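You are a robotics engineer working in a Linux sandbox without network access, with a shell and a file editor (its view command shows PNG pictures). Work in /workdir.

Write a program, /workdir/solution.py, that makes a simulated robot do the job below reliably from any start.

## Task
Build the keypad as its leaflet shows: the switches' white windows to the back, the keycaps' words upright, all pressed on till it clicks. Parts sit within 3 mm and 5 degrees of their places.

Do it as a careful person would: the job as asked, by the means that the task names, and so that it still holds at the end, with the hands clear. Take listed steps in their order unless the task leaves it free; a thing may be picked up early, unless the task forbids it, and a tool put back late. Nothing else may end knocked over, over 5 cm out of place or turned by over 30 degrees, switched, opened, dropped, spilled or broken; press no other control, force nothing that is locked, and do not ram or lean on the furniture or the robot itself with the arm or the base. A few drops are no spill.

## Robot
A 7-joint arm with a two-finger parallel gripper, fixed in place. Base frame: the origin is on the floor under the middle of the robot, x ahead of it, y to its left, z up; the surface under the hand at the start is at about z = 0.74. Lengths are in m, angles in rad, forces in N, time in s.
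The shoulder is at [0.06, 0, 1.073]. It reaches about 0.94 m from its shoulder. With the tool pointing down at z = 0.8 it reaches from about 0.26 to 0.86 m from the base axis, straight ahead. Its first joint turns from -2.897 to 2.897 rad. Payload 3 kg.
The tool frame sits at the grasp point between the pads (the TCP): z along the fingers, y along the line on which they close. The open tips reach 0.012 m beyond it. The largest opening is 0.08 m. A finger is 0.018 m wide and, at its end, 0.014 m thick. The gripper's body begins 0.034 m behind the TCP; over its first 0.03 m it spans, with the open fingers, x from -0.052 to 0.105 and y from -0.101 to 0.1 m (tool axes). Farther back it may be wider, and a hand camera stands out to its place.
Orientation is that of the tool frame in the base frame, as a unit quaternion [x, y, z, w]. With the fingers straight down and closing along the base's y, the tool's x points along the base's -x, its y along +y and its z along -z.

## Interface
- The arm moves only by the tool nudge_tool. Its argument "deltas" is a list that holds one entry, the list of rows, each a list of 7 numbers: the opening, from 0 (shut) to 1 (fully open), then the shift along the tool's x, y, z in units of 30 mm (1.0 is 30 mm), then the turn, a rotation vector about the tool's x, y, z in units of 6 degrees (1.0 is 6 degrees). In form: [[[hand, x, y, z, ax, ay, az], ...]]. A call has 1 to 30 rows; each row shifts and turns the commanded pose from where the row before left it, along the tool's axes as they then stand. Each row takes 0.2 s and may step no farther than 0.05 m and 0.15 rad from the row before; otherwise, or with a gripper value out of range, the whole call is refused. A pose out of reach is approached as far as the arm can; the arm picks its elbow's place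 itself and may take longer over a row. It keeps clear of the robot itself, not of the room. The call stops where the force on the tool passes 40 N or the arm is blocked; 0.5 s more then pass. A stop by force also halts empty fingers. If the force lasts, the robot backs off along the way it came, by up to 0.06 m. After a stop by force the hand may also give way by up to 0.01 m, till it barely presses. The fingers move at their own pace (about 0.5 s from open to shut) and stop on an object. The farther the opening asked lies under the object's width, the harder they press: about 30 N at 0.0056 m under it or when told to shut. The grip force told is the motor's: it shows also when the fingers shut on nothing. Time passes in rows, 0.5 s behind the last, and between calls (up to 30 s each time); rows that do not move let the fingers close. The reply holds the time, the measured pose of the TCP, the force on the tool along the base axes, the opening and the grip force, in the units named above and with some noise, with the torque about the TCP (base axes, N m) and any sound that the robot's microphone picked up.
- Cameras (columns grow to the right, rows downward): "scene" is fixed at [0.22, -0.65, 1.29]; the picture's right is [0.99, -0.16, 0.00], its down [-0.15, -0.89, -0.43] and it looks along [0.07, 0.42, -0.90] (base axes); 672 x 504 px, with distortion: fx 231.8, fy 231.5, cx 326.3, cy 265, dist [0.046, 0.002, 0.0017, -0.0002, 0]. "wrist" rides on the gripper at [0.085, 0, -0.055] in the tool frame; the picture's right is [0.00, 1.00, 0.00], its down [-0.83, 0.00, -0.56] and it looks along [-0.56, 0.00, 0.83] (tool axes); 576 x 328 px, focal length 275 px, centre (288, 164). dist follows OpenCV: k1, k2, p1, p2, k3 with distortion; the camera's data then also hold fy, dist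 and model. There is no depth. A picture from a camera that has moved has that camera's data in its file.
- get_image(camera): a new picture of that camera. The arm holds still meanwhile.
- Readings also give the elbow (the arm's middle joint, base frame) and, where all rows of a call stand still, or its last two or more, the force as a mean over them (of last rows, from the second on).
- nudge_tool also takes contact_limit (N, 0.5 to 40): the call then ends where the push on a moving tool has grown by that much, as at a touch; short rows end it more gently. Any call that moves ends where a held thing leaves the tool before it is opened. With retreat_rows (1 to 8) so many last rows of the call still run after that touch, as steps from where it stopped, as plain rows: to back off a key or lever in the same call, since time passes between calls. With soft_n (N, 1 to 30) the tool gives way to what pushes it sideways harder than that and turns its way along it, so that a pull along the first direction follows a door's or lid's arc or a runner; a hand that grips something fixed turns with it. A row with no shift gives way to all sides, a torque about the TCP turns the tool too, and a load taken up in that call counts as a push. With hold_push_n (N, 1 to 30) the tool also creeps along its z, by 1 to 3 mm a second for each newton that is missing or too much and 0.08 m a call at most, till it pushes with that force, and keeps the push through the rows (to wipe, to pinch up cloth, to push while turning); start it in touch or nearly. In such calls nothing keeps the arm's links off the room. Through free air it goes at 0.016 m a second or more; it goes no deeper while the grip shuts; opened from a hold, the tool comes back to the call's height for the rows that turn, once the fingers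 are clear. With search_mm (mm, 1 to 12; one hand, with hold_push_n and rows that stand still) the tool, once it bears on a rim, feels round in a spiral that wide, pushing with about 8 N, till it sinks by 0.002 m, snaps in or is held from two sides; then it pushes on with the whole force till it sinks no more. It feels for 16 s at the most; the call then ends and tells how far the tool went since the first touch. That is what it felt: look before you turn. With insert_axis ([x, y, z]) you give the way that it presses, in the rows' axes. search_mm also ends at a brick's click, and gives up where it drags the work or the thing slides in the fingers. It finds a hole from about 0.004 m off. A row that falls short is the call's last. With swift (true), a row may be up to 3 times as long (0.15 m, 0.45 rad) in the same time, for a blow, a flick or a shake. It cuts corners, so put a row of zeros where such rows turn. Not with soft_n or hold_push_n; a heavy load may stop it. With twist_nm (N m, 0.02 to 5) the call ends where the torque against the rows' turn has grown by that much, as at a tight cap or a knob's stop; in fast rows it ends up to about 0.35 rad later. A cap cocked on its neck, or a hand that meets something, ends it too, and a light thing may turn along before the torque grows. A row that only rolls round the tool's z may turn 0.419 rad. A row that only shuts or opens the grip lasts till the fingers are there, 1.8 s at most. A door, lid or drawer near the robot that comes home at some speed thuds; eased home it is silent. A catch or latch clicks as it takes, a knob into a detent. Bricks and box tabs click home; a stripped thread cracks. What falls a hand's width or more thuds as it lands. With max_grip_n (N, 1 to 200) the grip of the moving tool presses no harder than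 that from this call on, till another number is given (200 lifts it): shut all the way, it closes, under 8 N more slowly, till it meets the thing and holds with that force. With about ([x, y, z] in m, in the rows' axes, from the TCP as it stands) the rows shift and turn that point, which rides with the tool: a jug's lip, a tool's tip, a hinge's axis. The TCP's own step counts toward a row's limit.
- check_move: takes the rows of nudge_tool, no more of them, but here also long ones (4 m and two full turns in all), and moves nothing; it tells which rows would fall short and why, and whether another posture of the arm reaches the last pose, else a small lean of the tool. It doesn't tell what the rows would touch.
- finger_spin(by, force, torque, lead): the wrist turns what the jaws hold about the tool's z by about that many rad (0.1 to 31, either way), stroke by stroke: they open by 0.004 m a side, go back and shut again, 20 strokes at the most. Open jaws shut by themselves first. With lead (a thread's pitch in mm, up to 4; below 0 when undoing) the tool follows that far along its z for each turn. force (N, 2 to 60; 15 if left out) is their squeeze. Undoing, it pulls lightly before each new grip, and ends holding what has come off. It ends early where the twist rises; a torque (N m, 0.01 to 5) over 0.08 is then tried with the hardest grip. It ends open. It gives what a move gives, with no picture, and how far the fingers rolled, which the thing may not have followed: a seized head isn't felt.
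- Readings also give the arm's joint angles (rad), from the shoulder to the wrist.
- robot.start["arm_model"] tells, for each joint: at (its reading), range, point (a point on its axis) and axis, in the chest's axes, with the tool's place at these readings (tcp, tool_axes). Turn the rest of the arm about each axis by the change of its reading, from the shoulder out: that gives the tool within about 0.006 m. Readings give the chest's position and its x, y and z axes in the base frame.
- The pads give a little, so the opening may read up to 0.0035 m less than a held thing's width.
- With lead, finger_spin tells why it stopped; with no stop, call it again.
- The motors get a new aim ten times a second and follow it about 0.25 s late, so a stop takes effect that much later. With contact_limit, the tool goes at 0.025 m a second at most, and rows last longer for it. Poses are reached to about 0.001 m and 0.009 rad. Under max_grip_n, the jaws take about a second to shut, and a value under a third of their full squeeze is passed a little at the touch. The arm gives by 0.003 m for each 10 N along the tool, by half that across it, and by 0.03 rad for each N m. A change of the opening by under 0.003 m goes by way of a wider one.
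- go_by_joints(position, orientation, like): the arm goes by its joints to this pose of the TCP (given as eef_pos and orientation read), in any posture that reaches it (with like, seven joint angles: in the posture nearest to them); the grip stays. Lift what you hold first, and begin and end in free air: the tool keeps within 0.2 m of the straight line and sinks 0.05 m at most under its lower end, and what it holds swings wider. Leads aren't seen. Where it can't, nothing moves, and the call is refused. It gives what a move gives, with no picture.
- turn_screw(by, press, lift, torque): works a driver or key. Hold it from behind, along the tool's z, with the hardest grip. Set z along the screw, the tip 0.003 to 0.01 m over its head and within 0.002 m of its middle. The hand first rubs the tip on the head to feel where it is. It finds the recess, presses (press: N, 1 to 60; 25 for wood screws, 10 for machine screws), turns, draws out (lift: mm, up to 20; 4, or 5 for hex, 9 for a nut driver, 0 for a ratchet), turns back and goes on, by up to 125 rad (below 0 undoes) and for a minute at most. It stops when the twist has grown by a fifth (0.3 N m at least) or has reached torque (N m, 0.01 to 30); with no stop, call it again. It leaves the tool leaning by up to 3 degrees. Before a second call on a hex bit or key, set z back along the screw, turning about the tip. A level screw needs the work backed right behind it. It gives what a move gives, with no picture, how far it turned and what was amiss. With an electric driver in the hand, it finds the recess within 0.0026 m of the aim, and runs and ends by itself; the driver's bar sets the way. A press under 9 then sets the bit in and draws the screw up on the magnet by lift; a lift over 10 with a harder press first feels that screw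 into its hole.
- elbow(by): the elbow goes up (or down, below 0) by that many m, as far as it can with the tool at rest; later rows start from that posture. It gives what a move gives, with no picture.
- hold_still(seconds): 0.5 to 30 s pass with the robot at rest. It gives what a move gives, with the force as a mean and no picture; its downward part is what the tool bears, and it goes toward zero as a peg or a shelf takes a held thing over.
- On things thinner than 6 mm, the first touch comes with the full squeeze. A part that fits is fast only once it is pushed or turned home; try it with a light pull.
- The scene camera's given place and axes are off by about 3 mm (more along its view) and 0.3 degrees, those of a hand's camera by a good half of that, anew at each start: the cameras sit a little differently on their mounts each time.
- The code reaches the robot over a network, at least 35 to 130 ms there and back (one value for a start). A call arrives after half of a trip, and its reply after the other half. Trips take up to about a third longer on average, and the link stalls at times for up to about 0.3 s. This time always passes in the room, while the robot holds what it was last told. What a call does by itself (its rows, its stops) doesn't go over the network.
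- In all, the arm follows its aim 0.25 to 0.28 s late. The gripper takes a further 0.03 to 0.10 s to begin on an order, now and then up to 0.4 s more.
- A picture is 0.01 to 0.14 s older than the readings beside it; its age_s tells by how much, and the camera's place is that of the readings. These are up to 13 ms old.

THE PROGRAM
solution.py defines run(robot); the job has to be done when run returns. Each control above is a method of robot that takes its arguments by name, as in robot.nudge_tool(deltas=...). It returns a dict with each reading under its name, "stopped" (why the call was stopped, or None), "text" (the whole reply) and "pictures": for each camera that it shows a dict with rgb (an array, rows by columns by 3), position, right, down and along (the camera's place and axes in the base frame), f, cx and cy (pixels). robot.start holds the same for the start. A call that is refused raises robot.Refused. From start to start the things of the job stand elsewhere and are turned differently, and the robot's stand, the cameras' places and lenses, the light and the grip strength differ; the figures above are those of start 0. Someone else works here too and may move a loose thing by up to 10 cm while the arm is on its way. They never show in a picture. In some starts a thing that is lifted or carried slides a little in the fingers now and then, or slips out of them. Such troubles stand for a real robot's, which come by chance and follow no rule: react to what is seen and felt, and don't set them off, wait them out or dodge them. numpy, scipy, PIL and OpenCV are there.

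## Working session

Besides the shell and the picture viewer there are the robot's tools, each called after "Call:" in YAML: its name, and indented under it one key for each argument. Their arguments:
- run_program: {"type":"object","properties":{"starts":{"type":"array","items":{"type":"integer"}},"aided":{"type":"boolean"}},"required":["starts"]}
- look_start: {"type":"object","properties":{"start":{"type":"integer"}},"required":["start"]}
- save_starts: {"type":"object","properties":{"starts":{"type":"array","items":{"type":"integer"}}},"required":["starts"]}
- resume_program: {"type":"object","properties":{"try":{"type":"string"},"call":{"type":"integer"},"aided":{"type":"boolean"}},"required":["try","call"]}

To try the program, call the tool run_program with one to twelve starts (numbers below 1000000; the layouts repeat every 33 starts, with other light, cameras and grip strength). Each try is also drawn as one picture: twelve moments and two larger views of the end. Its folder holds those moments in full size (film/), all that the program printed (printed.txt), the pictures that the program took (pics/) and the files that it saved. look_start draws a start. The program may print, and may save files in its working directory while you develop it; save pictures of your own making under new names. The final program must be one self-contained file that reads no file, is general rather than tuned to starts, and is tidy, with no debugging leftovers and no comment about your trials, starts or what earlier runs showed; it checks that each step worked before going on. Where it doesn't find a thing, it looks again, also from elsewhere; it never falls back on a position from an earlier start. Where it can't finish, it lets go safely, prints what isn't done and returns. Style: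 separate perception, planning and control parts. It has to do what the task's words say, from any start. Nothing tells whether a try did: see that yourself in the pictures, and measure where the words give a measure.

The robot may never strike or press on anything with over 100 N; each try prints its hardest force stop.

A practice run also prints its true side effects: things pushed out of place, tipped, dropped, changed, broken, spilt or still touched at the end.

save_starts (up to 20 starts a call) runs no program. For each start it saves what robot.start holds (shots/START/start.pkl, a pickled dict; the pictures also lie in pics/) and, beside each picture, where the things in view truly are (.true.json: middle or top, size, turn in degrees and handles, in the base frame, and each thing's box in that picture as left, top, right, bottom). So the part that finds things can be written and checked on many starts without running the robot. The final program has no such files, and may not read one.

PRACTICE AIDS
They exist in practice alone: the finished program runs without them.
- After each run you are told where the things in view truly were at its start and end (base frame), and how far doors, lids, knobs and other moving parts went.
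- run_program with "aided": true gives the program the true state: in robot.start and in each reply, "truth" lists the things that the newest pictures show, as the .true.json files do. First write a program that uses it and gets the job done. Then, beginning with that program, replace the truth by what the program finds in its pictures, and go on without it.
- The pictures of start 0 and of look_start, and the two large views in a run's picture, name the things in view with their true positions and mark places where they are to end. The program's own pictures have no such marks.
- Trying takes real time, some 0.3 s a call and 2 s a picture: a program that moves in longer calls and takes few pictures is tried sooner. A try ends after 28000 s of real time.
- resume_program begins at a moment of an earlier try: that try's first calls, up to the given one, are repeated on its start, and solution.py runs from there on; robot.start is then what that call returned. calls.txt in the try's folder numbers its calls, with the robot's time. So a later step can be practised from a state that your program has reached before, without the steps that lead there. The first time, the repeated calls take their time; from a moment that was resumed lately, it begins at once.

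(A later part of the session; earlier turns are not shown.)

```bash
cd /workdir; cat src/40_kin.py src/41_plan.py src/42_place.py src/55_scout.py
```

```text
# ======================================================================================
# Planning
# ======================================================================================

def tool_down(facing):
    """The axes of a tool that points down while its camera looks towards a heading."""
    return turn(Z * facing) @ np.diag([-1.0, 1.0, -1.0])


class Kinematics:
    """The arm's joints for given poses of the tool, and paths that suit them."""

    MARGIN = 0.1
    STRAIGHTEST_ELBOW = 0.66
    UPRIGHT = np.array([0, 0, 1, 0, 0.5, 0, 0])     # how much each joint is to stay near zero

    def __init__(self, start):
        model = start["arm_model"]
        chest = pose_of(start["chest position"], np.array(start["chest axes"]).T)
        self.rest = np.array(model["at"])
        self.points = apply(chest, model["point"])
        self.axes = unit(np.array(model["axis"]) @ chest[:3, :3].T)
        self.tool = chest @ pose_of(model["tcp"], np.array(model["tool_axes"]).T)
        self.shoulder = self.points[0] * (1, 1, 0)
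        self.low, self.high = (np.array(model["range"]) + (self.MARGIN, -self.MARGIN)).T
        self.low[3] = self.STRAIGHTEST_ELBOW
        self.middle_roll = (self.low[6] + self.high[6]) / 2

    def forward(self, joints):
        """For rows of joint angles: the tool's poses, and a point on and the direction of each axis."""
        carried, points, axes = np.eye(4)[None], [], []
        for angles, point, axis in zip((joints - self.rest).T, self.points, self.axes):
            link = np.tile(np.eye(4), (len(joints), 1, 1))
            link[:, :3, :3] = Rotation.from_rotvec(np.outer(angles, axis)).as_matrix()
            link[:, :3, 3] = point - link[:, :3, :3] @ point
            carried = carried @ link
            points.append(carried[:, :3, :3] @ point + carried[:, :3, 3])
            axes.append(carried[:, :3, :3] @ axis)
        return carried @ self.tool, np.stack(points, 1), np.stack(axes, 1)

    def within_reach(self, poses):
        """A quick test of whether the stretched arm gets its wrist to where each pose needs it."""
        shoulder, elbow, wrist = self.points[[1, 3, 5]]
        offset = apply(inverse(self.tool), wrist)
        local = np.einsum("nji,nj->ni", poses[:, :3, :3], shoulder - poses[:, :3, 3])
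        needed = np.hypot(np.hypot(*local[:, :2].T) - np.hypot(*offset[:2]), local[:, 2] - offset[2])
        return needed < np.linalg.norm(elbow - shoulder) + np.linalg.norm(wrist - elbow)

    def solve(self, poses):
        """The joint angles for each pose, elbow up, and whether the arm gets there with room to spare."""
        poses = np.reshape(poses, (-1, 4, 4))
        joints = np.tile([0, 0.5, 0, 1.9, 0, 0.8, 0.0], (len(poses), 1))
        joints[:, 0] = heading((poses[:, :3, 3] - 0.2 * poses[:, :3, 2] - self.shoulder).T)
        change = self.forward(joints)[0][:, :3, :3].mT @ poses[:, :3, :3]
        joints[:, 6] = np.arctan2(change[:, 1, 0] - change[:, 0, 1], change[:, 0, 0] + change[:, 1, 1])
        for pull in np.r_[np.full(8, 0.01), np.zeros(6)]:
            reached, points, axes = self.forward(joints)
            error = np.c_[poses[:, :3, 3] - reached[:, :3, 3],
                          Rotation.from_matrix(poses[:, :3, :3] @ reached[:, :3, :3].mT).as_rotvec() * 0.3]
            slopes = np.concatenate([np.cross(axes, reached[:, None, :3, 3] - points), axes * 0.3], 2)
            weights = pull * self.UPRIGHT ** 2
            step = np.linalg.solve(slopes @ slopes.mT + np.diag(weights + 1e-4),
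                                   slopes @ error[..., None] - (weights * joints)[..., None])[..., 0]
            joints += step / np.maximum(1, np.abs(step).max(1, keepdims=True) / 0.5)
            joints[:, 3] = np.maximum(joints[:, 3], self.low[3] - 0.1)
        joints[:, 6] = wrapped(joints[:, 6] - self.middle_roll) + self.middle_roll
        fits = ((joints > self.low) & (joints < self.high)).all(1)
        fits &= np.abs(self.twists(poses) + self.middle_roll) < self.high[6] - self.middle_roll
        return joints, fits & (np.abs(error).max(1) < 0.5 * MM)

    def twists(self, poses):
        """How far the camera, were the tool set plumb, would face away from straight outward."""
        across, along = poses[..., :3, 0], poses[..., :3, 2]
        plumb = across + across[..., 2:] / (1 - along[..., 2:]) * (along - Z)
        return wrapped(heading(-plumb.T) - heading((poses[..., :3, 3] - self.shoulder).T) + self.middle_roll) - self.middle_roll

    def polar(self, pose):
        """A pose as bearing, distance, height, twist and lean, all as the shoulder sees them."""
        place = pose[:3, 3] - self.shoulder
        lean = turn_between(-Z, turn(-Z * heading(place)) @ pose[:3, 2])
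        return np.r_[heading(place), np.hypot(*place[:2]), place[2], self.twists(pose), lean[:2]]

    def from_polar(self, bearing, distance, height, twist, *lean):
        around = turn(Z * bearing)
        return pose_of(self.shoulder + around @ (distance, 0, height), around @ turn([*lean, 0]) @ tool_down(twist))

    def sweep(self, start, end):
        """Poses that lead round the shoulder, with the wrist rolling the way that its joint allows."""
        first, last = self.polar(start), self.polar(end)
        change = np.abs(last - first)
        count = int(max(np.linalg.norm(change[:3] * (0.8, 1, 1)) / 0.038, (change[0] + np.linalg.norm(change[3:])) / 0.125))
        return [self.from_polar(*values) for values in np.linspace(first, last, count + 2)]


class Relief:
    """The height of whatever stands on the bench, on a grid round the keypad's first place."""

    CELL, HALF = 1 * MM, 750

    def __init__(self, frame, height):
        self.frame, self.heights = frame, np.full((2 * self.HALF,) * 2, height, np.float32)

    def cells(self, points):
        local = apply(inverse(self.frame), points)[..., :2]
        return np.clip(np.rint(local / self.CELL).astype(int) + self.HALF, 0, 2 * self.HALF - 1)

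    def window(self, points, margin):
        """The slices of the grid that hold some points, and the places of their cells."""
        cells, margin = self.cells(points).reshape(-1, 2), int(margin / self.CELL)
        slices = tuple(map(slice, np.maximum(cells.min(0) - margin, 0), np.minimum(cells.max(0) + margin + 1, 2 * self.HALF)))
        return slices, apply(self.frame, np.stack([*((np.mgrid[slices] - self.HALF) * self.CELL), 0 * self.heights[slices]], -1))

    def under(self, points):
        return self.heights[tuple(np.moveaxis(self.cells(points), -1, 0))]

    def copy(self, least=0.0):
        return Relief(self.frame, np.maximum(self.heights, least))

    def add(self, shape, pose, margin=1 * MM):
        """Raises the relief to a shape at its pose, grown by a margin."""
        slices, places = self.window(apply(pose, shape.corners), margin)
        above = places.reshape(-1, 3) + Z
        tops = above[:, 2] - np.concatenate([shape.cast(eyes, -pose[2:3, :3])[0] for eyes in
                                             np.array_split(apply(inverse(pose), above), 1 + len(above) // 4000)])
        tops = ndimage.maximum_filter(tops.reshape(places.shape[:2]), 2 * int(margin / self.CELL) + 1)
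        self.heights[slices] = np.maximum(self.heights[slices], tops)
        return self

    def gaps(self, poses, points):
        """For each pose of the tool: how far the lowest of its points stays above the relief."""
        poses = np.reshape(poses, (-1, 4, 4))
        points = points @ poses[:, :3, :3].mT + poses[:, None, :3, 3]
        return (points[..., 2] - self.under(points)).min(1)


def viewpoint(target, facing, slant, height, pitch=0.0):
    """The tool's pose from which the camera, at a height over a target, sees it at a slant from the plumb."""
    axes = tool_down(facing) @ turn(Y * pitch)
    eye = target + turn(Z * facing) @ (-height * np.tan(slant), 0, height)
    return pose_of(eye - axes @ GIVEN_MOUNT[:3, 3], axes)


def plan_view(kinematics, relief, place, small, facings):
    """A pose for a close look at a place, from another side than those already used; None if there is none."""
    outward, poses, costs = heading(place - kinematics.shoulder), [], []
    heights, best_slant = ((0.122, 0.15, 0.19), 32 if facings else 16) if small else ((0.2, 0.25), 28)
    for twist, slant, height, pitch in itertools.product(range(-105, 196, 15), (16, 28, 36, 44, 52), heights, (0, -12, -24)):
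        if slant + pitch < 45:
            poses.append(viewpoint(place, outward + twist * DEG, slant * DEG, height, pitch * DEG))
            apart = min((abs(wrapped(outward + twist * DEG - facing)) for facing in facings), default=np.pi) / DEG
            costs.append(abs(slant - best_slant) / 10 - pitch / 12 + height / 0.03 + abs(twist) / 90 + max(80 - apart, 0) / 15)
    poses = np.array(poses)[np.argsort(costs)]
    poses = poses[relief.gaps(poses, hand_points(FULL_OPENING)) > 3 * MM]
    for first in range(0, len(poses), 200):
        reached = kinematics.solve(poses[first:first + 200])[1]
        if reached.any():
            return poses[first + reached.argmax()]
    return None


def plan_route(kinematics, relief, start, end, points):
    """Poses that lead up from one pose, along clear of the relief and down to another; None if there are none."""
    tops = [shifted(pose, Z * np.clip(2 * MM - gap, 0, 0.07)) for pose, gap in zip((start, end), relief.gaps([start, end], points))]
    least = min(2 * MM, *relief.gaps(tops, points)) - 1 * MM
    for farthest, rise in ((1, 0), (1, 0.015), (1, 0.04), (0.72, 0.015), (0.66, 0.04), (0.58, 0.08), (0.5, 0.14)):
        vias = [kinematics.from_polar(bearing, min(distance, farthest), height + rise, *rest)
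                for bearing, distance, height, *rest in map(kinematics.polar, tops)]
        stops = [tops[0], *vias, tops[1]] if rise else tops
        poses = np.array([pose for pair in itertools.pairwise(stops) for pose in kinematics.sweep(*pair)[1:]])
        if relief.gaps(poses, points).min() >= least and kinematics.solve(poses)[1][:-1].all():
            return [tops[0], *poses, end]
    return None


@dataclass
class Grasp:
    hold: Hold
    grip: np.ndarray                  # the tool in the hold's frame, once the pads have squared the part up
    tool: np.ndarray                  # the tool in the room, as the fingers close
    opening: float
    mounts: bool                      # whether the part can go straight to its seat


def both_ways(*values):
    return np.array([0, *(sign * value for value in values for sign in (1, -1))], float)


def best_rest(kind, hold, grip):
    """The turn about the closing line at which a part is best set down with the hand clear of the bench, and its cost."""
    corners, hand = apply(inverse(hold.frame), kind.shape.corners), apply(grip, REST_POINTS)
    for tilt, cost in kind.rests.items():
        for angle in (tilt * DEG, -tilt * DEG):
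            up = np.array([-np.sin(angle), 0, np.cos(angle)])
            if (hand @ up).min() > (corners @ up).min() + 0.5 * MM:
                return angle, cost
    return None, np.inf


def grips(kind, hold, pose):
    """The ways to lay the pads on a hold whose frame is at a pose: (cost, grip, whether it mounts the part)."""
    aside = np.arange(-12, 13, 3) * MM if hold.length < 0.02 else np.arange(-60, 61, 15) * MM
    for flip, pitch in itertools.product((0, np.pi), np.arange(-180, 180, 6) * DEG):
        axes = tool_down(flip) @ turn(Y * pitch)
        if (pose[:3, :3] @ axes)[2, 2] > -np.cos(52 * DEG):
            continue
        if pitch == 0 and (abs(pose[2, 1]) < np.sin(5 * DEG) or not kind.small):
            for offset, (rank, tips) in itertools.product([0] if kind.small else aside[1:-1], enumerate(hold.tips)):
                yield abs(offset) / 0.03 + rank - 10, pose_of((offset, 0, tips + TIP), axes), True
        across, along = hold.face @ axes[:, 0], hold.face @ axes[:, 2]
        for offset, depth in itertools.product(aside, np.array([0, 1.5, 3, 4.5, 6, 8]) * MM):
            under = hold.face[(np.abs(across - offset) < PAD_WIDTH / 2 - 0.5 * MM) & (along < depth - 0.5 * MM)]
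            grip = pose_of(hold.middle + axes @ (offset, 0, depth - TIP), axes)
            if len(under) >= 8 and grip[2, 3] + TIP * axes[2, 2] - abs(axes[2, 0]) * PAD_WIDTH / 2 > hold.deepest:
                lopsided = abs(under[:, 0].mean()) / (0.2 * hold.length) + np.linalg.norm(hold.frame[:3, 3]) / 0.04
                yield (2 * max(1 - len(under) / 36, 0) + lopsided + 0.5 * abs(offset) / aside.max()
                       + best_rest(kind, hold, grip)[1]), grip, False


def grasp_options(kind, hold, pose):
    """Grasps by a hold, also such that meet the part askew or off its middle and right it as they shut: (cost, grasp)."""
    frame = pose @ hold.frame
    ways = [way for way in grips(kind, hold, frame) if way[0] < np.inf]
    wide, boxy = hold.width > 0.03, kind.small and kind.folds == 4
    rolls = both_ways(2, 4, 5.5) if wide else both_ways(6, 12, 18) if kind.small else both_ways(6)
    skews, slides = both_ways(10, 20) if boxy else both_ways(), both_ways(4, 8.5) if wide else both_ways()
    for roll, skew, slide in itertools.product(rolls * DEG, skews * DEG, slides * MM):
        lean = frame @ turned(X * roll + Z * skew, hold.middle) @ pose_of(Y * slide)
        deeper = pose_of(Z * (hold.width / 2 + abs(slide)) * abs(np.sin(roll)))
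        spread = hold.width + hold.length * abs(np.sin(skew)) + 2 * abs(slide)
        awkward = abs(roll) / (5 * DEG) + abs(skew) / (8 * DEG) + abs(slide) / (4 * MM)
        for cost, grip, mounts in ways if abs(lean[2, 1]) < np.sin(24 * DEG) else ():
            if not (mounts and (roll or skew)):
                tool = lean @ grip @ deeper
                cost += awkward + np.arccos(min(-tool[2, 2], 1)) / (40 * DEG)
                for margin, penalty in ((7 * MM, 0), (4 * MM, 1)):
                    if spread + margin <= FULL_OPENING:
                        yield cost + penalty, Grasp(hold, grip @ deeper, tool, spread + margin, mounts)


def plan_grasp(kinematics, relief, kind, pose, seat):
    """The best grasp that the arm reaches with the hand clear of the relief; None if there is none."""
    options = sorted((option for hold in kind.holds for option in grasp_options(kind, hold, pose)), key=lambda option: option[0])
    best = (np.inf, None)
    for first in range(0, len(options), 1000):
        if options[first][0] > best[0]:
            break
        costs, grasps = map(np.array, zip(*options[first:first + 1000]))
        tools, openings = np.array([grasp.tool for grasp in grasps]), np.array([grasp.opening for grasp in grasps])
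        costs[~kinematics.within_reach(tools)] = np.inf
        for opening in np.unique(openings):
            alike = np.flatnonzero((openings == opening) & (costs < best[0]))
            if len(alike):
                gaps = relief.gaps(tools[alike], hand_points(opening, grasps[alike[0]].hold.width))
                costs[alike] += np.where(gaps < 0.5 * MM, np.inf, 2 * ramp(gaps, 2 * MM, 0.5 * MM))
        for index in np.array_split(np.argsort(costs), 10):
            index = index[costs[index] < best[0]]
            if len(index):
                seated = [seat @ grasp.grip if grasp.mounts else grasp.tool for grasp in grasps[index]]
                index = index[kinematics.solve(tools[index])[1] & kinematics.solve(seated)[1]]
            if len(index):
                best = (costs[index[0]], grasps[index[0]])
    return best[1]


def plan_set_down(kinematics, relief, kind, hold, grip):
    """The tool's pose for setting a held part down on free bench, turned as on the keypad; None if there is none."""
    rest = turned(Y * (best_rest(kind, hold, grip)[0] or 0))
    rest[2, 3] -= lowest(kind.shape, rest @ inverse(hold.frame))
    slices, places = relief.window(apply(relief.frame, [(-0.45, -0.3, 0), (0.3, 0.15, 0)]), 0)
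    room = ndimage.distance_transform_edt(np.pad(relief.heights[slices] < BENCH + 2 * MM, 1))[1:-1, 1:-1] * relief.CELL
    places, room = places[::15, ::15].reshape(-1, 3), room[::15, ::15].ravel()
    needed = (0.03 if kind.small else 0.085) + np.linalg.norm(hold.frame[:3, 3])
    costs = (np.abs(np.linalg.norm((places - kinematics.shoulder)[:, :2], axis=1) - 0.52) / 0.05
             + np.linalg.norm(places - relief.frame[:3, 3], axis=1) / 0.15 + 8 * ramp(room, needed + 0.025, needed / 2))
    yaws = heading(relief.frame[:3, 0]) + heading(hold.frame[:3, 0]) + np.array(sorted(range(-180, 180, 15), key=abs)) * DEG
    corners = apply(inverse(hold.frame @ grip), kind.shape.corners)
    for place in places[np.argsort(costs)[:150:3]]:
        tools = np.array([pose_of(place, turn(Z * yaw)) @ rest @ grip for yaw in yaws])
        good = (kinematics.solve(tools)[1] & (relief.gaps(tools, corners) > -1 * MM)
                & (relief.gaps(tools, hand_points(hold.width + 6 * MM, hold.width)) > 0))
        if good.any():
            return tools[good.argmax()]
    return None


class Workplace:
    """What is known of the bench: the keypad and its progress, the floor round it and what stands tall."""

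    TRAVEL_LEVEL = BENCH + 55 * MM

    def __init__(self, keypad):
        self.keypad, self.done = keypad, 0
        self.frame = pose_of((*keypad[:2, 3], BENCH), keypad[:3, :3])
        self.floor = Relief(self.frame, BENCH + CLUTTER_HEIGHT)
        self.tall = Relief(self.frame, BENCH)
        self.leaflet = None

    @property
    def fixtures(self):
        return [(keypad_shape(self.done), self.keypad)] + [(LEAFLET, self.leaflet)] * (self.leaflet is not None)

    def seat(self, step):
        return self.keypad @ step.seat

    def note_floor(self, views, points, margin, without=()):
        slices, places = self.floor.window(points, margin)
        heights = floor_heights(views, places, [*without, self.fixtures[0]])
        self.floor.heights[slices] = np.where(np.isnan(heights), self.floor.heights[slices], heights)

    def note_tall(self, leaflet):
        """Keeps the hand off the leaflet, off whatever stands in line with it, and off walls beside the bench."""
        self.leaflet = leaflet
        slices, places = self.floor.window(apply(self.frame, [(-1, -1, 0), (1, 1, 0)]), 0)
        covered = self.floor.heights > BENCH + 1 * MM
        wide = cv2.morphologyEx(np.uint8(covered), cv2.MORPH_OPEN, np.ones((70, 70))) > 0
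        behind = apply(inverse(leaflet), places)[..., 1]
        self.tall.heights[wide] = BENCH + np.maximum(behind[wide] * LEAFLET_SLOPE, 0)
        shown = np.flatnonzero((self.floor.heights < BENCH + 1 * MM).sum(1) > 30)
        self.tall.heights[:shown[0]] = self.tall.heights[shown[-1]:] = BENCH + 1
        self.tall.add(LEAFLET, leaflet, 3 * MM)

    def obstacles(self):
        return self.floor.copy(self.tall.heights).add(*self.fixtures[0])

    def airspace(self):
        return self.tall.copy(self.TRAVEL_LEVEL)


@dataclass
class Sighting:
    kind: Kind
    fit: Fit
    views: list


class Scout:
    """Takes the camera round to find the keypad and the parts."""

    SURVEY = [(0.17, -0.26, 15), (-0.04, -0.26, 15), (-0.24, -0.24, 15), (-0.24, -0.02, 0), (-0.04, -0.02, 0), (0.17, -0.02, 0)]
    AROUND_KEYPAD = [(90, 10, 0.17, 25), (0, 34, 0.15, 0), (90, 40, 0.13, 0), (180, 34, 0.15, 0), (180, 10, 0.17, 25)]

    def __init__(self, arm):
        self.arm, self.kinematics = arm, arm.kinematics
        self.place = None
        self.overview, self.leads = [], {}

    def look_from(self, pose):
        self.arm.open_to(FULL_OPENING)
        self.arm.travel(self.place.airspace(), pose)
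        return self.arm.picture()

    def look_at(self, target, facing, slant, height, pitch=0.0):
        """A view of a target from as near to a facing (against the keypad's x) as the arm manages; all angles in degrees."""
        facings = heading(self.place.keypad[:3, 0]) + (facing + np.array([0, 15, -15, 30, -30, 50, -50, 75, -75])) * DEG
        poses = np.array([viewpoint(target, facing, slant * DEG, height, pitch * DEG) for facing in facings])
        good = self.kinematics.solve(poses)[1] & (self.place.airspace().gaps(poses, hand_points(FULL_OPENING)) > 0)
        return [self.look_from(poses[good.argmax()])] if good.any() else []

    def seek_keypad(self, shape):
        """Sweeps the bench from high above till the keypad shows."""
        bearing, best = self.kinematics.polar(self.arm.pose)[0], Fit(np.eye(4))
        for distance, height in ((0.42, 1.02), (0.34, 1.02), (0.52, 1.06)):
            for trial in sorted(np.arange(-60, 61, 30) * DEG, key=lambda trial: abs(trial - 0.6 * bearing)):
                self.arm.through(self.kinematics.sweep(self.arm.pose, self.kinematics.from_polar(trial, distance, height, 0, 0, 0)), rest=3)
                fit = find_base(self.arm.picture(), shape)
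                if fit.score > best.score and np.hypot(*fit.pose[:2, 3]) < 0.85:
                    best = fit
                if best.score > 0.62:
                    return best.pose
            if best.score > 0.5:
                return best.pose
        raise Mishap("the keypad's base is not to be seen")

    def get_bearings(self):
        """Finds the base, calibrates the camera on it and surveys the bench."""
        self.place = Workplace(self.seek_keypad(BASE))
        views = [view for spec in self.AROUND_KEYPAD for view in self.look_at(self.place.keypad[:3, 3], *spec)]
        self.arm.camera.mount = GIVEN_MOUNT
        fit = fit_shape(BASE, self.place.keypad, views, (6, 4, 3, 2, 1.5, 1.5), ON_LEVEL, np.repeat([2 * MM, 3e-3], 3))
        if fit.score < 0.55:
            self.arm.camera.mount = GIVEN_MOUNT
            raise Mishap("the base does not show where it was seen")
        self.place = Workplace(fit.pose)
        self.survey()

    def survey(self):
        place, first = self.place, self.place.leaflet is None
        self.overview = [view for x, y, pitch in self.SURVEY for view in self.look_at(apply(place.frame, (x, y, 0)), 90, 0, 0.29, pitch)]
        self.leads = {}
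        if first:
            self.arm.camera.grey = np.median([np.median(view.rgb[60:200], (0, 1)) for view in self.overview[:3]], 0) / BENCH_TINT
        place.note_floor(self.overview, apply(place.frame, [(-0.7, -0.36, 0), (0.6, 0.5, 0)]), 0)
        if first:
            place.note_tall(find_leaflet(self.overview[3:], place.frame))

    def leads_for(self, kind):
        """The places, likeliest first, at which the last survey showed something like a part of this kind."""
        if kind not in self.leads:
            grid = level_grid(self.place.frame, (-0.56, 0.4), (-0.34, 0.4), kind.radius / 5)
            found = spots(kind, self.overview, grid, np.array([6, 11, 16]) * MM, self.place.fixtures)
            aside = lambda spot: ramp(apply(inverse(self.place.frame), spot)[0], 0.27, 0.31)
            ranked = sorted(((strength - 0.2 * aside(spot), spot) for strength, spot in found), key=lambda pair: -pair[0])
            self.leads[kind] = [spot for strength, spot in ranked[:sum(step.kind is kind for step in STEPS) + 3] if strength > 0.1]
        return self.leads[kind]

    def examine(self, kind, lead):
        """Looks closely at a place from several sides; a sighting if such a part lies there."""
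        views, facings, known = [], [], self.place.fixtures
        reach = 3.5 * kind.radius if kind.small else 2.6 * kind.radius
        for _ in range(4):
            pose = plan_view(self.kinematics, self.place.airspace(), lead, kind.small, facings)
            if pose is None:
                return None
            views.append(self.look_from(pose))
            facings.append(heading(-pose[:3, 0]))
            grid = level_grid(pose_of((*lead[:2], BENCH)), (-reach, reach), (-reach, reach), kind.radius / 10)
            rises = np.arange(4, 24, 2) * MM if len(views) > 1 else [lead[2] - BENCH]
            near = [(strength - 0.1 * np.hypot(*(spot - lead)[:2]) / kind.radius, spot) for strength, spot in spots(kind, views, grid, rises, known)]
            if not near:
                return None
            lead = max(near, key=lambda pair: pair[0])[1]
            if len(views) > 1:
                fit = locate(kind, views, lead, known[:1])
                belief = conviction(kind, fit, views)
                if belief > 1 or belief > 0.6 and len(views) == 4:
                    self.place.note_floor(views, fit.pose[:3, 3], kind.radius + 0.06, [(kind.shape, fit.pose)])
                    return Sighting(kind, fit, views)
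                if belief < 0:
                    return None
        return None

    def find(self, kind):
        """Follows the leads, and surveys again when they run out."""
        for again in range(2):
            leads = self.leads_for(kind)
            while leads:
                sighting = self.examine(kind, leads.pop(0))
                if sighting:
                    return sighting
            self.survey()
        raise Mishap(f"no {kind.name} is to be seen")

    def expect(self, kind, place):
        self.leads_for(kind).insert(0, place)
```

```bash
cd /workdir; cat dev/trace.py dev/core.py dev/rv.py dev/build.sh dev/m.py dev/ed.py dev/replan.py; ls runs/025_start56 | head -30
```

```text
# ---- development trace ----
import time as _time, pickle as _pickle, traceback as _tb
np.set_printoptions(suppress=True, linewidth=200, precision=2)
_log = open('log.txt', 'w', buffering=1); _S = dict(n=0, pic=0, clock=0, t0=_time.time(), scout=None)
def L(*a): print('[%4d %4.0fs p%d]' % (_S['n'], _S['clock'], _S['pic']), *a, file=_log)
def fmt(p): return '%s yaw %.1f tilt %.1f' % (np.round(p[:3, 3] * 1e3, 1), heading(p[:3, 0]) / DEG, tilt_of(p) / DEG)
class Spy:
    def __init__(s, robot): s.r = robot; s.start = robot.start; s.Refused = robot.Refused
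    def __getattr__(s, k):
        def f(**kw):
            r = getattr(s.r, k)(**kw); _S['n'] += 1; _S['clock'] = r.get('clock', _S['clock']); _S['pic'] += k == 'get_image'
            if r.get('heard'): L('   HEARD', r['heard'], r['eef_pos'])
            if 'search_mm' in kw: L('   SEARCH', r['eef_pos'], r['force'], ' | '.join(l for l in r['text'].split('\n') if l.split(':')[0] not in ('clock','eef_pos','orientation','force','mean force','ft_torque','width','grip_force','joint angles','elbow','chest position','chest axes') and not l.startswith('joints allow'))[:300])
            elif r['stopped']: L('   stopped', r['stopped'][:110], r['eef_pos'], r['force'])
            elif 'force' in r and np.linalg.norm(r['force']) > 9: L('   FORCE', r['eef_pos'], r['force'])
            if _S.get('verbose') and k != 'get_image': _S['verbose'](r)
            return r
        return f
def wrap(owner, name, after=None, before=None):
    g = globals() if owner is None else None
    old = g[name] if g else getattr(owner, name)
    def new(*a, **k):
        if before: before(*a, **k)
        r = old(*a, **k)
        if after: after(r, *a, **k)
        return r
    if g: g[name] = new
    else: setattr(owner, name, new)
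_views = {}
def _pic(v, arm):
    v.no = _S['pic']; _views[v.no] = (v.tool, arm.width)
wrap(Arm, 'picture', _pic)
def _fit(r, shape, pose, views, *a, **k):
    import sys
    who = sys._getframe(2).f_code.co_name
    if who in ('pick', 'regard_keypad', 'regard_held', 'get_bearings', 'inspect', 'check_seat', 'check_base'):
        L('  fit', who, [v.no for v in views], 'score %.2f' % r.score, 'moved', step_between(pose, r.pose) * [1e3, 1e3, 1e3, 57.3, 57.3, 57.3])
wrap(None, 'fit_shape', _fit)
def _conv(r, kind, fit, views):
    o = overlap(kind, fit.pose[None], views)
    L('  seen', kind.name, [v.no for v in views], fmt(fit.pose), 'edge %.2f ov %.2f' % (fit.score, o[0][0] / o[1][0]), 'word %.2f %.2f' % word_match(kind.word, fit.pose, views) if kind.word else '', 'belief %.2f' % r)
wrap(None, 'conviction', _conv)
wrap(None, 'find_base', lambda r, *a: L('  find_base %.2f' % r.score, fmt(r.pose)))
wrap(Scout, 'examine', lambda r, s, kind, lead: r is None and L('  nothing at', lead * 1e3))
wrap(Scout, 'survey', lambda r, s: (L('survey', [v.no for v in s.overview], 'keypad', fmt(s.place.keypad), 'leaflet', fmt(inverse(s.place.frame) @ s.place.leaflet)), _S.update(scout=s),
     cv2.imwrite('relief%d.png' % _S['pic'], cv2.applyColorMap(np.uint8(np.clip((s.place.obstacles().heights.T[::-2, ::2] - BENCH) * 5000, 0, 255)), cv2.COLORMAP_VIRIDIS))))
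def _grasp(g, kin, relief, kind, pose, seat):
    if g is None: L('  NO GRASP')
    else: L('  grasp', 'MOUNTS' if g.mounts else 'rest %.0f' % (best_rest(kind, g.hold, g.grip)[0] / DEG), 'hold', kind.holds.index(g.hold), 'r %.3f' % kin.polar(g.tool)[1], 'twist %.0f lean %.0f pitch %.0f askew %.0f open %.1f' % (kin.polar(g.tool)[3] / DEG, 180 - tilt_of(g.tool) / DEG, 180 - tilt_of(g.grip) / DEG, np.linalg.norm(step_between(pose @ g.hold.frame @ g.grip, g.tool)[3:]) / DEG, (g.opening - g.hold.width) * 1e3), 'tip', apply(g.grip, (0, 0, TIP))[[0, 2]] * 1e3)
    if g is None or not g.mounts:
        sl, _ = relief.window(pose[:3, 3], 0.3); _pickle.dump((relief.frame, sl, relief.heights[sl].astype(np.float32), kind.name, pose, seat), open('plan%d.pkl' % _S['n'], 'wb'))
wrap(None, 'plan_grasp', _grasp)
wrap(Fitter, 'mount', before=lambda s, step: L('STEP', step.name, 'real %.0f' % (_time.time() - _S['t0'])))
wrap(Fitter, 'pick', lambda r, s, sighting, grasp: L('  picked w %.1f' % (s.arm.width * 1e3), 'off', (s.held.grip - grasp.grip)[:3, 3] * 1e3))
wrap(Fitter, 'let_go', before=lambda s, room: L('  let go', fmt(s.arm.pose), 'F', s.arm.force))
wrap(Fitter, 'press', lambda r, s, step: L('  PRESSED', r))
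def _creep0(s, target, *a):
    _S['rows'] = []; R = s.place.keypad[:3, :3]
    _S['verbose'] = lambda r: _S['rows'].append('%.1f,%.1f,%.1f(%.0f,%.0f,%.1f)' % (*((np.array(r['eef_pos']) - target[:3, 3]) @ R * 1e3), *(np.array(r.get('mean force', r['force'])) @ R)))
def _creep1(r, *a): _S['verbose'] = None; _S['rows'] and L('  creep', ' '.join(_S['rows']))
wrap(Fitter, 'creep', _creep1, _creep0)
_rng = np.random.default_rng(0)
def STRESS():
    a = _rng.uniform(0, 6.28); v = np.array([np.cos(a), np.sin(a), 0]) * 1.3 * MM; L('  stress', v @ _S['scout'].place.keypad[:3, :3] * 1e3); return v
_init = Mishap.__init__
def _mis(s, *a): L('MISHAP', *a); _init(s, *a)
Mishap.__init__ = _mis
_run = run
def run(robot):
    try: _run(Spy(robot))
    except Exception: L(_tb.format_exc()); print(_tb.format_exc()[-900:])
    L('END real %.0f' % (_time.time() - _S['t0']))
    s = _S['scout']
    if s: _pickle.dump(dict(views=_views, mount=s.arm.camera.mount, grey=s.arm.camera.grey, keypad=s.place.keypad, frame=s.place.frame, leaflet=s.place.leaflet, done=s.place.done), open('state.pkl', 'wb'))
import glob,pickle,sys,time,os
for _f in sorted(glob.glob('/workdir/src/*.py')): exec(compile(open(_f).read(),_f,'exec'))
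np.set_printoptions(suppress=True,linewidth=200,precision=2)
def draw(v,shape,pose,sc=4,pad=12,gamma=0.7,hiding=(),text=None):
    e=expected_edges(shape,pose,v,hiding)
    c=v.project(apply(pose,shape.corners)); lo=np.clip(c.min(0)-pad,0,[570,320]).astype(int); hi=np.clip(c.max(0)+pad,lo+4,[576,328]).astype(int)
    im=cv2.resize(((v.rgb[lo[1]:hi[1],lo[0]:hi[0],::-1]/255)**gamma*255).astype(np.uint8),None,fx=sc,fy=sc,interpolation=cv2.INTER_CUBIC)
    for p in (e.pixels-lo+.5)*sc-.5: cv2.circle(im,(int(p[0]*16),int(p[1]*16)),12,(0,0,255),-1,cv2.LINE_AA,4)
    if text: cv2.putText(im,text,(2,12),0,0.45,(255,0,255),1)
    return im
def tile(ims,cols,out='/tmp/a.png',cell=None):
    if cell: ims=[cv2.resize(i,None,fx=min(cell[0]/i.shape[1],cell[1]/i.shape[0]),fy=min(cell[0]/i.shape[1],cell[1]/i.shape[0]),interpolation=cv2.INTER_AREA) for i in ims]
    H=max(i.shape[0] for i in ims); W=max(i.shape[1] for i in ims); g=np.zeros(((len(ims)+cols-1)//cols*H,cols*W,3),np.uint8)
    for k,i in enumerate(ims): g[k//cols*H:k//cols*H+i.shape[0],k%cols*W:k%cols*W+i.shape[1]]=i
    cv2.imwrite(out,g)
def fmt(p): return '%s yaw %.1f tilt %.1f'%(p[:3,3]*1e3,heading(p[:3,0])/DEG,tilt_of(p)/DEG)
def look_pose(target,dist,yaw,pitch):
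    R=tool_down(yaw*DEG)@turn(Y*(pitch-55.8)*DEG)
    return pose_of(np.array(target)-R@(CAMERA_AXIS*dist+GIVEN_MOUNT[:3,3]),R)

from core import *
import json
class Run:
    def __init__(s,pat):
        s.dir=sorted(glob.glob('/workdir/runs/'+pat+'*'))[-1]; s.st=pickle.load(open(s.dir+'/state.pkl','rb'))
        s.files=[f for f in sorted(glob.glob(s.dir+'/pics/*_wrist.png'),key=lambda f:int(os.path.basename(f).split('_')[0]))][1:]
        s.cam=Camera(); s.cam.mount=s.st['mount']; s.cam.grey=s.st['grey']
    def __getitem__(s,n):
        f=s.files[n-1]; tool,w=s.st['views'][n]; j=json.load(open(f[:-4]+'.json')); P=tool@GIVEN_MOUNT
        v=View(dict(rgb=cv2.imread(f)[...,::-1],f=j['f'],cx=j['cx'],cy=j['cy'],position=P[:3,3],right=P[:3,0],down=P[:3,1],along=P[:3,2]),w,s.cam); v.no=n; v.j=j; return v
def bgr(v): return v.rgb[...,::-1].astype(np.uint8)
cd /workdir; cat src/*.py > solution.py; [ "$1" = final ] || cat dev/trace.py >> solution.py
python -m py_compile solution.py && rm -rf __pycache__ && wc -l solution.py
import sys,cv2,numpy as np
# usage: m.py out cols scale files...
out,cols,sc=sys.argv[1],int(sys.argv[2]),float(sys.argv[3])
ims=[]
for f in sys.argv[4:]:
    crop=None
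    if '@' in f: f,c=f.split('@'); crop=[int(v) for v in c.split(',')]
    im=cv2.imread(f)
    if crop: im=im[crop[1]:crop[3],crop[0]:crop[2]]
    im=cv2.resize(im,None,fx=sc,fy=sc,interpolation=cv2.INTER_CUBIC if sc>1 else cv2.INTER_AREA)
    cv2.putText(im,f.split('/')[-1][:-4],(3,14),0,0.5,(0,0,255),1); ims.append(im)
H=max(i.shape[0] for i in ims); W=max(i.shape[1] for i in ims)
rows=(len(ims)+cols-1)//cols
g=np.zeros((rows*H,cols*W,3),np.uint8)
for k,i in enumerate(ims): g[k//cols*H:k//cols*H+i.shape[0],k%cols*W:k%cols*W+i.shape[1]]=i
cv2.imwrite(out,g)
def sub(p,*pairs):
    p='/workdir/'+p; s=open(p).read()
    for a,b in pairs:
        assert s.count(a)==1,(p,a,s.count(a))
        s=s.replace(a,b)
    open(p,'w').write(s)
def between(p,a,b,new):
    p='/workdir/'+p; s=open(p).read(); i=s.index(a); j=s.index(b,i) if b else len(s)
    open(p,'w').write(s[:i]+new+s[j:])
from core import *
K=Kinematics(pickle.load(open('/workdir/shots/5/start.pkl','rb')))
KINDS={s.kind.name:s.kind for s in STEPS}
def load(f):
    frame,sl,h,name,pose,seat=pickle.load(open(f,'rb')); R=Relief(frame,BENCH+CLUTTER_HEIGHT); R.heights[sl]=h; return R,KINDS[name],pose,seat
def say(g,kind,pose):
    if g is None: return 'NONE'
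    return ' '.join(map(str,['MOUNTS' if g.mounts else 'rest %.0f' % (best_rest(kind, g.hold, g.grip)[0] / DEG), 'hold', kind.holds.index(g.hold), 'r %.3f' % K.polar(g.tool)[1], 'twist %.0f lean %.0f pitch %.0f open %.1f' % (K.polar(g.tool)[3] / DEG, 180 - tilt_of(g.tool) / DEG, 180 - tilt_of(g.grip) / DEG, (g.opening - g.hold.width) * 1e3),'askew',np.round(step_between(pose @ g.hold.frame @ g.grip, g.tool)*[1e3,1e3,1e3,57.3,57.3,57.3])[[1,3,5]], 'tip', apply(g.grip, (0, 0, TIP))[[0, 2]] * 1e3]))
def show(R,kind,pose,g,size=None):
    sl,pl=R.window(pose[:3,3],size or (.05 if kind.small else .13)); im=cv2.applyColorMap(np.uint8(np.clip((R.heights[sl]-BENCH)*8000,0,255)),cv2.COLORMAP_VIRIDIS); sc=300/im.shape[0]
    im=cv2.resize(im,None,fx=sc,fy=sc,interpolation=cv2.INTER_NEAREST)
    for pts,col in ((apply(pose,kind.shape.points[::2]),(255,255,255)),(apply(g.tool,[q for q in hand_points(g.opening) if q[2]>.012]) if g else [],(0,0,255))):
        for p in pts: c=(R.cells(p)-[sl[0].start,sl[1].start])*sc; cv2.circle(im,(int(c[1]),int(c[0])),1,col,-1)
    return np.ascontiguousarray(im.transpose(1,0,2)[::-1])
if __name__=='__main__':
    ims=[]
    for f in sys.argv[1:]:
        R,kind,pose,seat=load(f); t=time.time(); g=plan_grasp(K,R,kind,pose,seat); print(f.split('/')[-2:],kind.name,'tilt %.0f'%(tilt_of(pose)/DEG),say(g,kind,pose),'%.1fs'%(time.time()-t)); ims.append(show(R,kind,pose,g))
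    tile(ims,min(5,len(ims)))
calls.txt
film
film.png
log.txt
pics
plan185.pkl
plan194.pkl
plan208.pkl
plan225.pkl
plan417.pkl
plan499.pkl
printed.txt
relief13.png
relief135.png
relief143.png
relief26.png
relief36.png
solution.py
state.pkl
```

```bash
cd /workdir; awk '/STEP white keycap/{f=1} f' runs/025_start56/log.txt | cut -c1-420
```

```text
[ 385  803s p84] STEP white keycap real 585
[ 389  812s p86]   seen white keycap [85, 86] [ 721.5 -231.5  751.2] yaw -52.5 tilt 115.8 edge 0.44 ov 0.88 word 0.00 0.00 belief 0.96
[ 391  823s p87]   seen white keycap [85, 86, 87] [ 720.6 -230.6  753.4] yaw -16.5 tilt 124.8 edge 0.44 ov 0.73 word 0.00 0.00 belief 0.95
[ 393  833s p88]   seen white keycap [85, 86, 87, 88] [ 720.9 -231.3  752.5] yaw -34.0 tilt 0.0 edge 0.25 ov 0.65 word 0.27 0.07 belief -0.33
[ 393  833s p88]   nothing at [ 719.89 -229.72  756.  ]
[ 397  851s p90]   seen white keycap [89, 90] [ 566.8 -223.9  751.9] yaw -179.3 tilt 0.0 edge 0.63 ov 0.70 word 0.93 0.52 belief 1.90
[ 397  851s p90]   grasp MOUNTS hold 0 r 0.554 twist 25 lean 0 pitch 0 askew 0 open 7.0 tip [ 0.  -2.8]
[ 399  860s p91]   fit pick [91] score 0.67 moved [ 0.21  0.23 -0.26  1.28 -0.35  0.28]
[ 399  860s p91]   fit pick [89, 90, 91] score 0.62 moved [ 0.02  0.22 -0.38 -0.   -0.    0.01]
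[ 403  867s p91]   picked w 17.5 off [ 0.23  0.   -0.16]
[ 405  871s p92]   fit regard_keypad [92] score 0.70 moved [-0.46  0.12  0.    0.    0.    0.2 ]
[ 405  871s p92]   fit regard_held [92] score 0.66 moved [ 0.48 -0.02 -0.   -0.   -0.02  0.  ]
[ 405  871s p92]   stress [0.47 1.21 0.  ]
[ 411  880s p92]    HEARD snap [0.5819, -0.0614, 0.789]
[ 411  880s p92]   creep 0.3,-0.4,3.2(-1,-1,-0.5) -0.6,-0.7,2.4(0,-1,0.5) -0.6,-0.8,1.5(-0,-1,1.0) -0.3,-1.2,0.5(1,-2,0.4)
[ 411  880s p92]   let go [581.9 -61.4 789. ] yaw -91.9 tilt 180.0 F [-1.55 -0.44  0.41]
[ 413  883s p92] STEP purple keycap real 648
[ 417  893s p94]   seen purple keycap [93, 94] [ 511.2 -283.9  748.3] yaw -90.1 tilt 22.5 edge 0.64 ov 0.91 word 0.93 0.21 belief 1.96
[ 417  893s p94]   grasp rest 0 hold 1 r 0.528 twist 32 lean 5 pitch 18 askew 0 open 7.0 tip [-5.71 -1.4 ]
[ 419  902s p95]   fit pick [95] score 0.63 moved [0.32 0.23 0.48 1.1  0.58 0.57]
[ 419  902s p95]   fit pick [93, 94, 95] score 0.61 moved [0.19 0.08 0.61 0.2  0.79 0.24]
[ 423  908s p95]   picked w 17.3 off [ 0.07  0.   -0.33]
[ 425  914s p95]    stopped stopped in row 9: the force on the tool changed by as much as was asked; the commanded pose now lies on the ro [0.4532, -0.3288, 0.7559] [-0.9, -0.6, 1.1]
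[ 425  914s p95]   let go [ 453.2 -328.8  755.9] yaw 179.6 tilt 161.9 F [-0.9 -0.6  1.1]
[ 431  924s p97]   seen purple keycap [96, 97] [ 455.4 -327.9  745.2] yaw -90.6 tilt 0.0 edge 0.55 ov 0.94 word 0.93 0.22 belief 1.52
[ 431  924s p97]   grasp MOUNTS hold 0 r 0.514 twist -51 lean 0 pitch 0 askew 0 open 7.0 tip [ 0.  -2.8]
[ 433  934s p98]   fit pick [98] score 0.78 moved [ 0.56  0.05  0.33  1.07  0.8  -0.08]
[ 433  934s p98]   fit pick [96, 97, 98] score 0.56 moved [ 0.22  0.07  0.64  0.    0.   -0.17]
[ 437  940s p98]   picked w 17.4 off [0.15 0.   0.26]
[ 439  944s p99]   fit regard_keypad [99] score 0.76 moved [ 0.39  0.76  0.    0.   -0.   -0.02]
[ 439  944s p99]   fit regard_held [99] score 0.53 moved [-0.57  0.05 -0.   -0.    0.02  0.  ]
[ 439  944s p99]   stress [1.17 0.57 0.  ]
[ 446  954s p99]    HEARD snap [0.5815, -0.084, 0.7893]
[ 446  954s p99]   creep -0.3,-0.2,3.0(-0,-1,-0.2) -0.3,-0.4,2.2(-0,-2,1.5) -0.2,-0.4,1.9(-0,-3,3.0) -0.4,-0.5,1.5(-1,-2,1.9) -0.7,-0.9,0.4(-2,-5,3.0)
[ 446  954s p99]   let go [581.5 -84.  789.3] yaw 87.9 tilt 179.7 F [-5.36  2.04  3.04]
[ 448  958s p99] STEP orange keycap real 701
[ 452  967s p101]   seen orange keycap [100, 101] [483.5 -64.4 745.6] yaw 128.3 tilt 0.0 edge 0.57 ov 0.90 word 0.90 0.55 belief 1.62
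[ 452  967s p101]   grasp MOUNTS hold 0 r 0.428 twist 137 lean 0 pitch 0 askew 0 open 7.0 tip [ 0.  -2.8]
[ 454  976s p102]   fit pick [102] score 0.74 moved [-0.14 -0.2  -0.1  -0.52 -1.15  0.52]
[ 454  976s p102]   fit pick [100, 101, 102] score 0.61 moved [ 0.01 -0.16 -0.28 -0.   -0.    0.32]
[ 461  985s p102]   picked w 17.3 off [-0.36  0.    0.39]
[ 464  994s p103]   fit regard_keypad [103] score 0.73 moved [ 0.16  0.11  0.    0.   -0.   -0.06]
[ 464  994s p103]   fit regard_held [103] score 0.58 moved [ 1.02 -0.09 -0.    0.    0.04 -0.01]
[ 464  994s p103]   stress [-0.07  1.3  -0.  ]
[ 469 1002s p103]   creep 0.0,0.6,3.2(0,-0,2.3) 0.0,0.6,3.2(-0,0,2.3) 0.0,1.2,2.8(-0,-0,4.2)
[ 470 1006s p103]    HEARD snap [0.5804, -0.1043, 0.789]
[ 470 1006s p103]    SEARCH [0.5804, -0.1043, 0.789] [-0.5, 0.2, 0.0] the tool went since the first touch: [-0.0032, 0.0009, -0.003] | heard: snap | stopped in row 3: it sank and bears again, or is held from two sides; the commanded pose is now the measured one
[ 470 1006s p103]   let go [ 580.4 -104.3  789. ] yaw 87.6 tilt 179.8 F [-0.25  0.59  5.22]
[ 472 1009s p103] STEP red keycap real 738
[ 476 1018s p105]   seen red keycap [104, 105] [426.8 -60.8 745.9] yaw 60.9 tilt 0.0 edge 0.63 ov 0.84 word 0.91 0.24 belief 1.88
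[ 476 1018s p105]   grasp MOUNTS hold 0 r 0.372 twist 70 lean 0 pitch 0 askew 0 open 7.0 tip [ 0.  -2.8]
[ 478 1031s p106]   fit pick [106] score 0.57 moved [-0.11  0.07 -0.6   0.23 -0.62  0.22]
[ 478 1031s p106]   fit pick [104, 105, 106] score 0.59 moved [-0.15  0.   -0.37  0.   -0.   -0.04]
[ 485 1040s p106]   picked w 17.3 off [ 0.33  0.   -0.89]
[ 487 1046s p107]   fit regard_keypad [107] score 0.71 moved [ 0.39 -0.2   0.   -0.    0.    0.15]
[ 487 1046s p107]   fit regard_held [107] score 0.61 moved [ 0.05 -0.22 -0.    0.01  0.02 -0.01]
[ 487 1046s p107]   stress [0.99 0.85 0.  ]
[ 492 1056s p107]    FORCE [0.5521, -0.0514, 0.7934] [-5.7, 1.1, 9.1]
[ 492 1056s p107]   creep 0.5,-0.0,6.0(0,-3,5.9) 0.6,-0.1,5.6(-1,-4,6.5) 0.3,0.4,5.6(-0,-6,9.6)
[ 493 1059s p107]    HEARD snap [0.5504, -0.0506, 0.7878]
[ 493 1059s p107]    SEARCH [0.5504, -0.0506, 0.7878] [0.3, 0.5, 0.3] the tool went since the first touch: [-0.0015, 0.001, -0.0056] | heard: snap | stopped in row 3: it sank and bears again, or is held from two sides; the commanded pose is now the measured one
[ 493 1059s p107]   let go [550.4 -50.6 787.8] yaw 87.6 tilt 179.0 F [-1.17  0.34  4.45]
[ 495 1062s p107] STEP green keycap real 778
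[ 499 1071s p109]   seen green keycap [108, 109] [ 799.8 -299.   745.3] yaw 14.4 tilt 0.0 edge 0.60 ov 0.90 word 0.88 0.23 belief 1.74
[ 499 1071s p109]   grasp rest 0 hold 0 r 0.799 twist 36 lean 6 pitch 6 askew 0 open 7.0 tip [ 2.98 -2.94]
[ 501 1077s p110]   fit pick [110] score 0.50 moved [0.05 0.18 0.44 0.09 0.21 0.27]
[ 501 1077s p110]   fit pick [108, 109, 110] score 0.55 moved [ 0.05  0.11  0.42 -0.   -0.    0.06]
[ 506 1085s p110]   picked w 17.4 off [0.26 0.   0.66]
[ 508 1092s p110]    stopped stopped in row 11: the force on the tool changed by as much as was asked; the commanded pose now lies on the r [0.4538, -0.3313, 0.7556] [0.6, 0.0, 0.5]
[ 508 1092s p110]   let go [ 453.8 -331.3  755.6] yaw 89.7 tilt 174.1 F [0.6 0.  0.5]
[ 514 1103s p112]   seen green keycap [111, 112] [ 454.6 -328.3  745.6] yaw -90.6 tilt 0.0 edge 0.57 ov 0.89 word 0.91 0.28 belief 1.61
[ 514 1103s p112]   grasp MOUNTS hold 0 r 0.513 twist -51 lean 0 pitch 0 askew 0 open 7.0 tip [ 0.  -2.8]
[ 516 1112s p113]   fit pick [113] score 0.72 moved [ 0.2  -0.17  0.11  2.28  1.06  0.27]
[ 516 1112s p113]   fit pick [111, 112, 113] score 0.58 moved [ 0.03 -0.07  0.24 -0.    0.    0.01]
[ 522 1122s p113]   picked w 17.3 off [-0.06  0.   -0.09]
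[ 524 1125s p114]   fit regard_keypad [114] score 0.70 moved [-0.71  0.41  0.   -0.   -0.    0.34]
[ 524 1125s p114]   fit regard_held [114] score 0.56 moved [ 0.74 -0.48 -0.    0.01  0.02 -0.01]
[ 524 1125s p114]   stress [-0.31  1.26 -0.  ]
[ 526 1130s p114]    FORCE [0.5517, -0.0695, 0.7968] [-6.8, 4.7, 12.8]
[ 527 1131s p114]    FORCE [0.5517, -0.0695, 0.7967] [-7.8, 3.8, 14.4]
[ 528 1132s p114]    FORCE [0.5516, -0.0696, 0.7966] [-5.2, 4.2, 13.5]
[ 529 1134s p114]    FORCE [0.5517, -0.0695, 0.7966] [-8.6, 3.7, 16.9]
[ 529 1134s p114]   creep -1.2,0.0,8.1(-3,-8,14.6) -1.1,-0.1,8.0(-4,-6,13.6) -1.2,0.0,8.0(-4,-9,17.1)
[ 530 1137s p114]    HEARD snap [0.55, -0.0702, 0.789]
[ 530 1137s p114]    SEARCH [0.55, -0.0702, 0.789] [0.5, -0.3, -0.1] the tool went since the first touch: [-0.0018, -0.0004, -0.0077] | heard: snap | stopped in row 3: it sank and bears again, or is held from two sides; the commanded pose is now the measured one
[ 530 1137s p114]   let go [550.  -70.2 789. ] yaw 87.6 tilt 177.8 F [0.48 1.08 4.9 ]
[ 532 1140s p114]    HEARD pop [0.5501, -0.0701, 0.8143]
[ 532 1140s p114] STEP yellow keycap real 833
[ 536 1150s p116]   seen yellow keycap [115, 116] [ 447.7 -144.3  745.6] yaw -166.7 tilt 0.0 edge 0.66 ov 0.90 word 0.90 0.52 belief 2.06
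[ 536 1150s p116]   grasp MOUNTS hold 0 r 0.414 twist 34 lean 0 pitch 0 askew 0 open 7.0 tip [ 0.  -2.8]
[ 538 1159s p117]   fit pick [117] score 0.26 moved [-0.52  0.22 -0.12 -0.48  1.83 -0.84]
[ 538 1159s p117] MISHAP the yellow keycap is no longer as it was seen
[ 539 1161s p117] STEP yellow keycap real 861
[ 543 1168s p119]   seen yellow keycap [118, 119] [ 447.6 -144.2  745.8] yaw -166.6 tilt 0.0 edge 0.69 ov 0.91 word 0.90 0.52 belief 2.20
[ 543 1168s p119]   grasp MOUNTS hold 0 r 0.414 twist 34 lean 0 pitch 0 askew 0 open 7.0 tip [ 0.  -2.8]
[ 545 1176s p120]   fit pick [120] score 0.30 moved [-0.14  0.12 -0.21 -1.17 -3.71 -0.22]
[ 545 1176s p120] MISHAP the yellow keycap is no longer as it was seen
[ 546 1177s p120] STEP yellow keycap real 883
[ 550 1184s p122]   seen yellow keycap [121, 122] [ 447.8 -144.5  745.4] yaw -166.9 tilt 0.0 edge 0.67 ov 0.90 word 0.89 0.52 belief 2.11
[ 550 1184s p122]   grasp MOUNTS hold 0 r 0.414 twist 34 lean 0 pitch 0 askew 0 open 7.0 tip [ 0.  -2.8]
[ 551 1192s p122]    FORCE [0.4471, -0.1445, 0.7847] [-0.6, 3.7, 18.9]
[ 552 1192s p123]   fit pick [123] score 0.38 moved [ 0.78  0.21 -0.76  0.99 -0.2  -2.2 ]
[ 552 1192s p123]   fit pick [121, 122, 123] score 0.52 moved [ 0.05  0.1   0.14  0.   -0.   -0.63]
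[ 553 1193s p123]    FORCE [0.4486, -0.1452, 0.7854] [-5.2, 2.4, 31.7]
[ 554 1194s p123]    stopped stopped in row 2: the force on the tool changed by as much as was asked; the commanded pose now lies on the ro [0.4503, -0.1451, 0.7853] [-1.2, -0.8, 6.5]
[ 554 1194s p123] MISHAP the fingers met something beside the yellow keycap
[ 555 1196s p123] STEP yellow keycap real 909
[ 559 1203s p125]   seen yellow keycap [124, 125] [ 452.8 -149.9  750.7] yaw 170.5 tilt 99.2 edge 0.30 ov -0.51 word 0.31 0.43 belief -1.36
[ 559 1203s p125]   nothing at [ 447.75 -144.56  745.56]
[ 563 1215s p127]   seen yellow keycap [126, 127] [637.   94.1 749.5] yaw -135.8 tilt 112.8 edge 0.36 ov -0.83 word 0.00 0.00 belief -2.43
[ 563 1215s p127]   nothing at [621.53  70.83 756.  ]
[ 567 1227s p129]   seen yellow keycap [128, 129] [534.4  34.5 752.6] yaw 138.8 tilt 83.1 edge 0.40 ov -0.55 word 0.00 0.00 belief -1.50
[ 567 1227s p129]   nothing at [549.35  37.22 751.  ]
[ 579 1254s p135] survey [130, 131, 132, 133, 134, 135] keypad [ 565.3 -103.6  752. ] yaw -91.8 tilt 0.0 leaflet [  0. 272.   0.] yaw 0.0 tilt 0.0
[ 583 1264s p137]   seen yellow keycap [136, 137] [ 452.  -153.5  746.7] yaw 14.3 tilt 0.0 edge 0.21 ov -0.56 word 0.41 0.05 belief -1.53
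[ 583 1264s p137]   nothing at [ 454.33 -148.26  746.  ]
[ 595 1291s p143] survey [138, 139, 140, 141, 142, 143] keypad [ 565.3 -103.6  752. ] yaw -91.8 tilt 0.0 leaflet [  0. 272.   0.] yaw 0.0 tilt 0.0
[ 595 1291s p143] MISHAP no yellow keycap is to be seen
[ 596 1294s p143] END real 969
```

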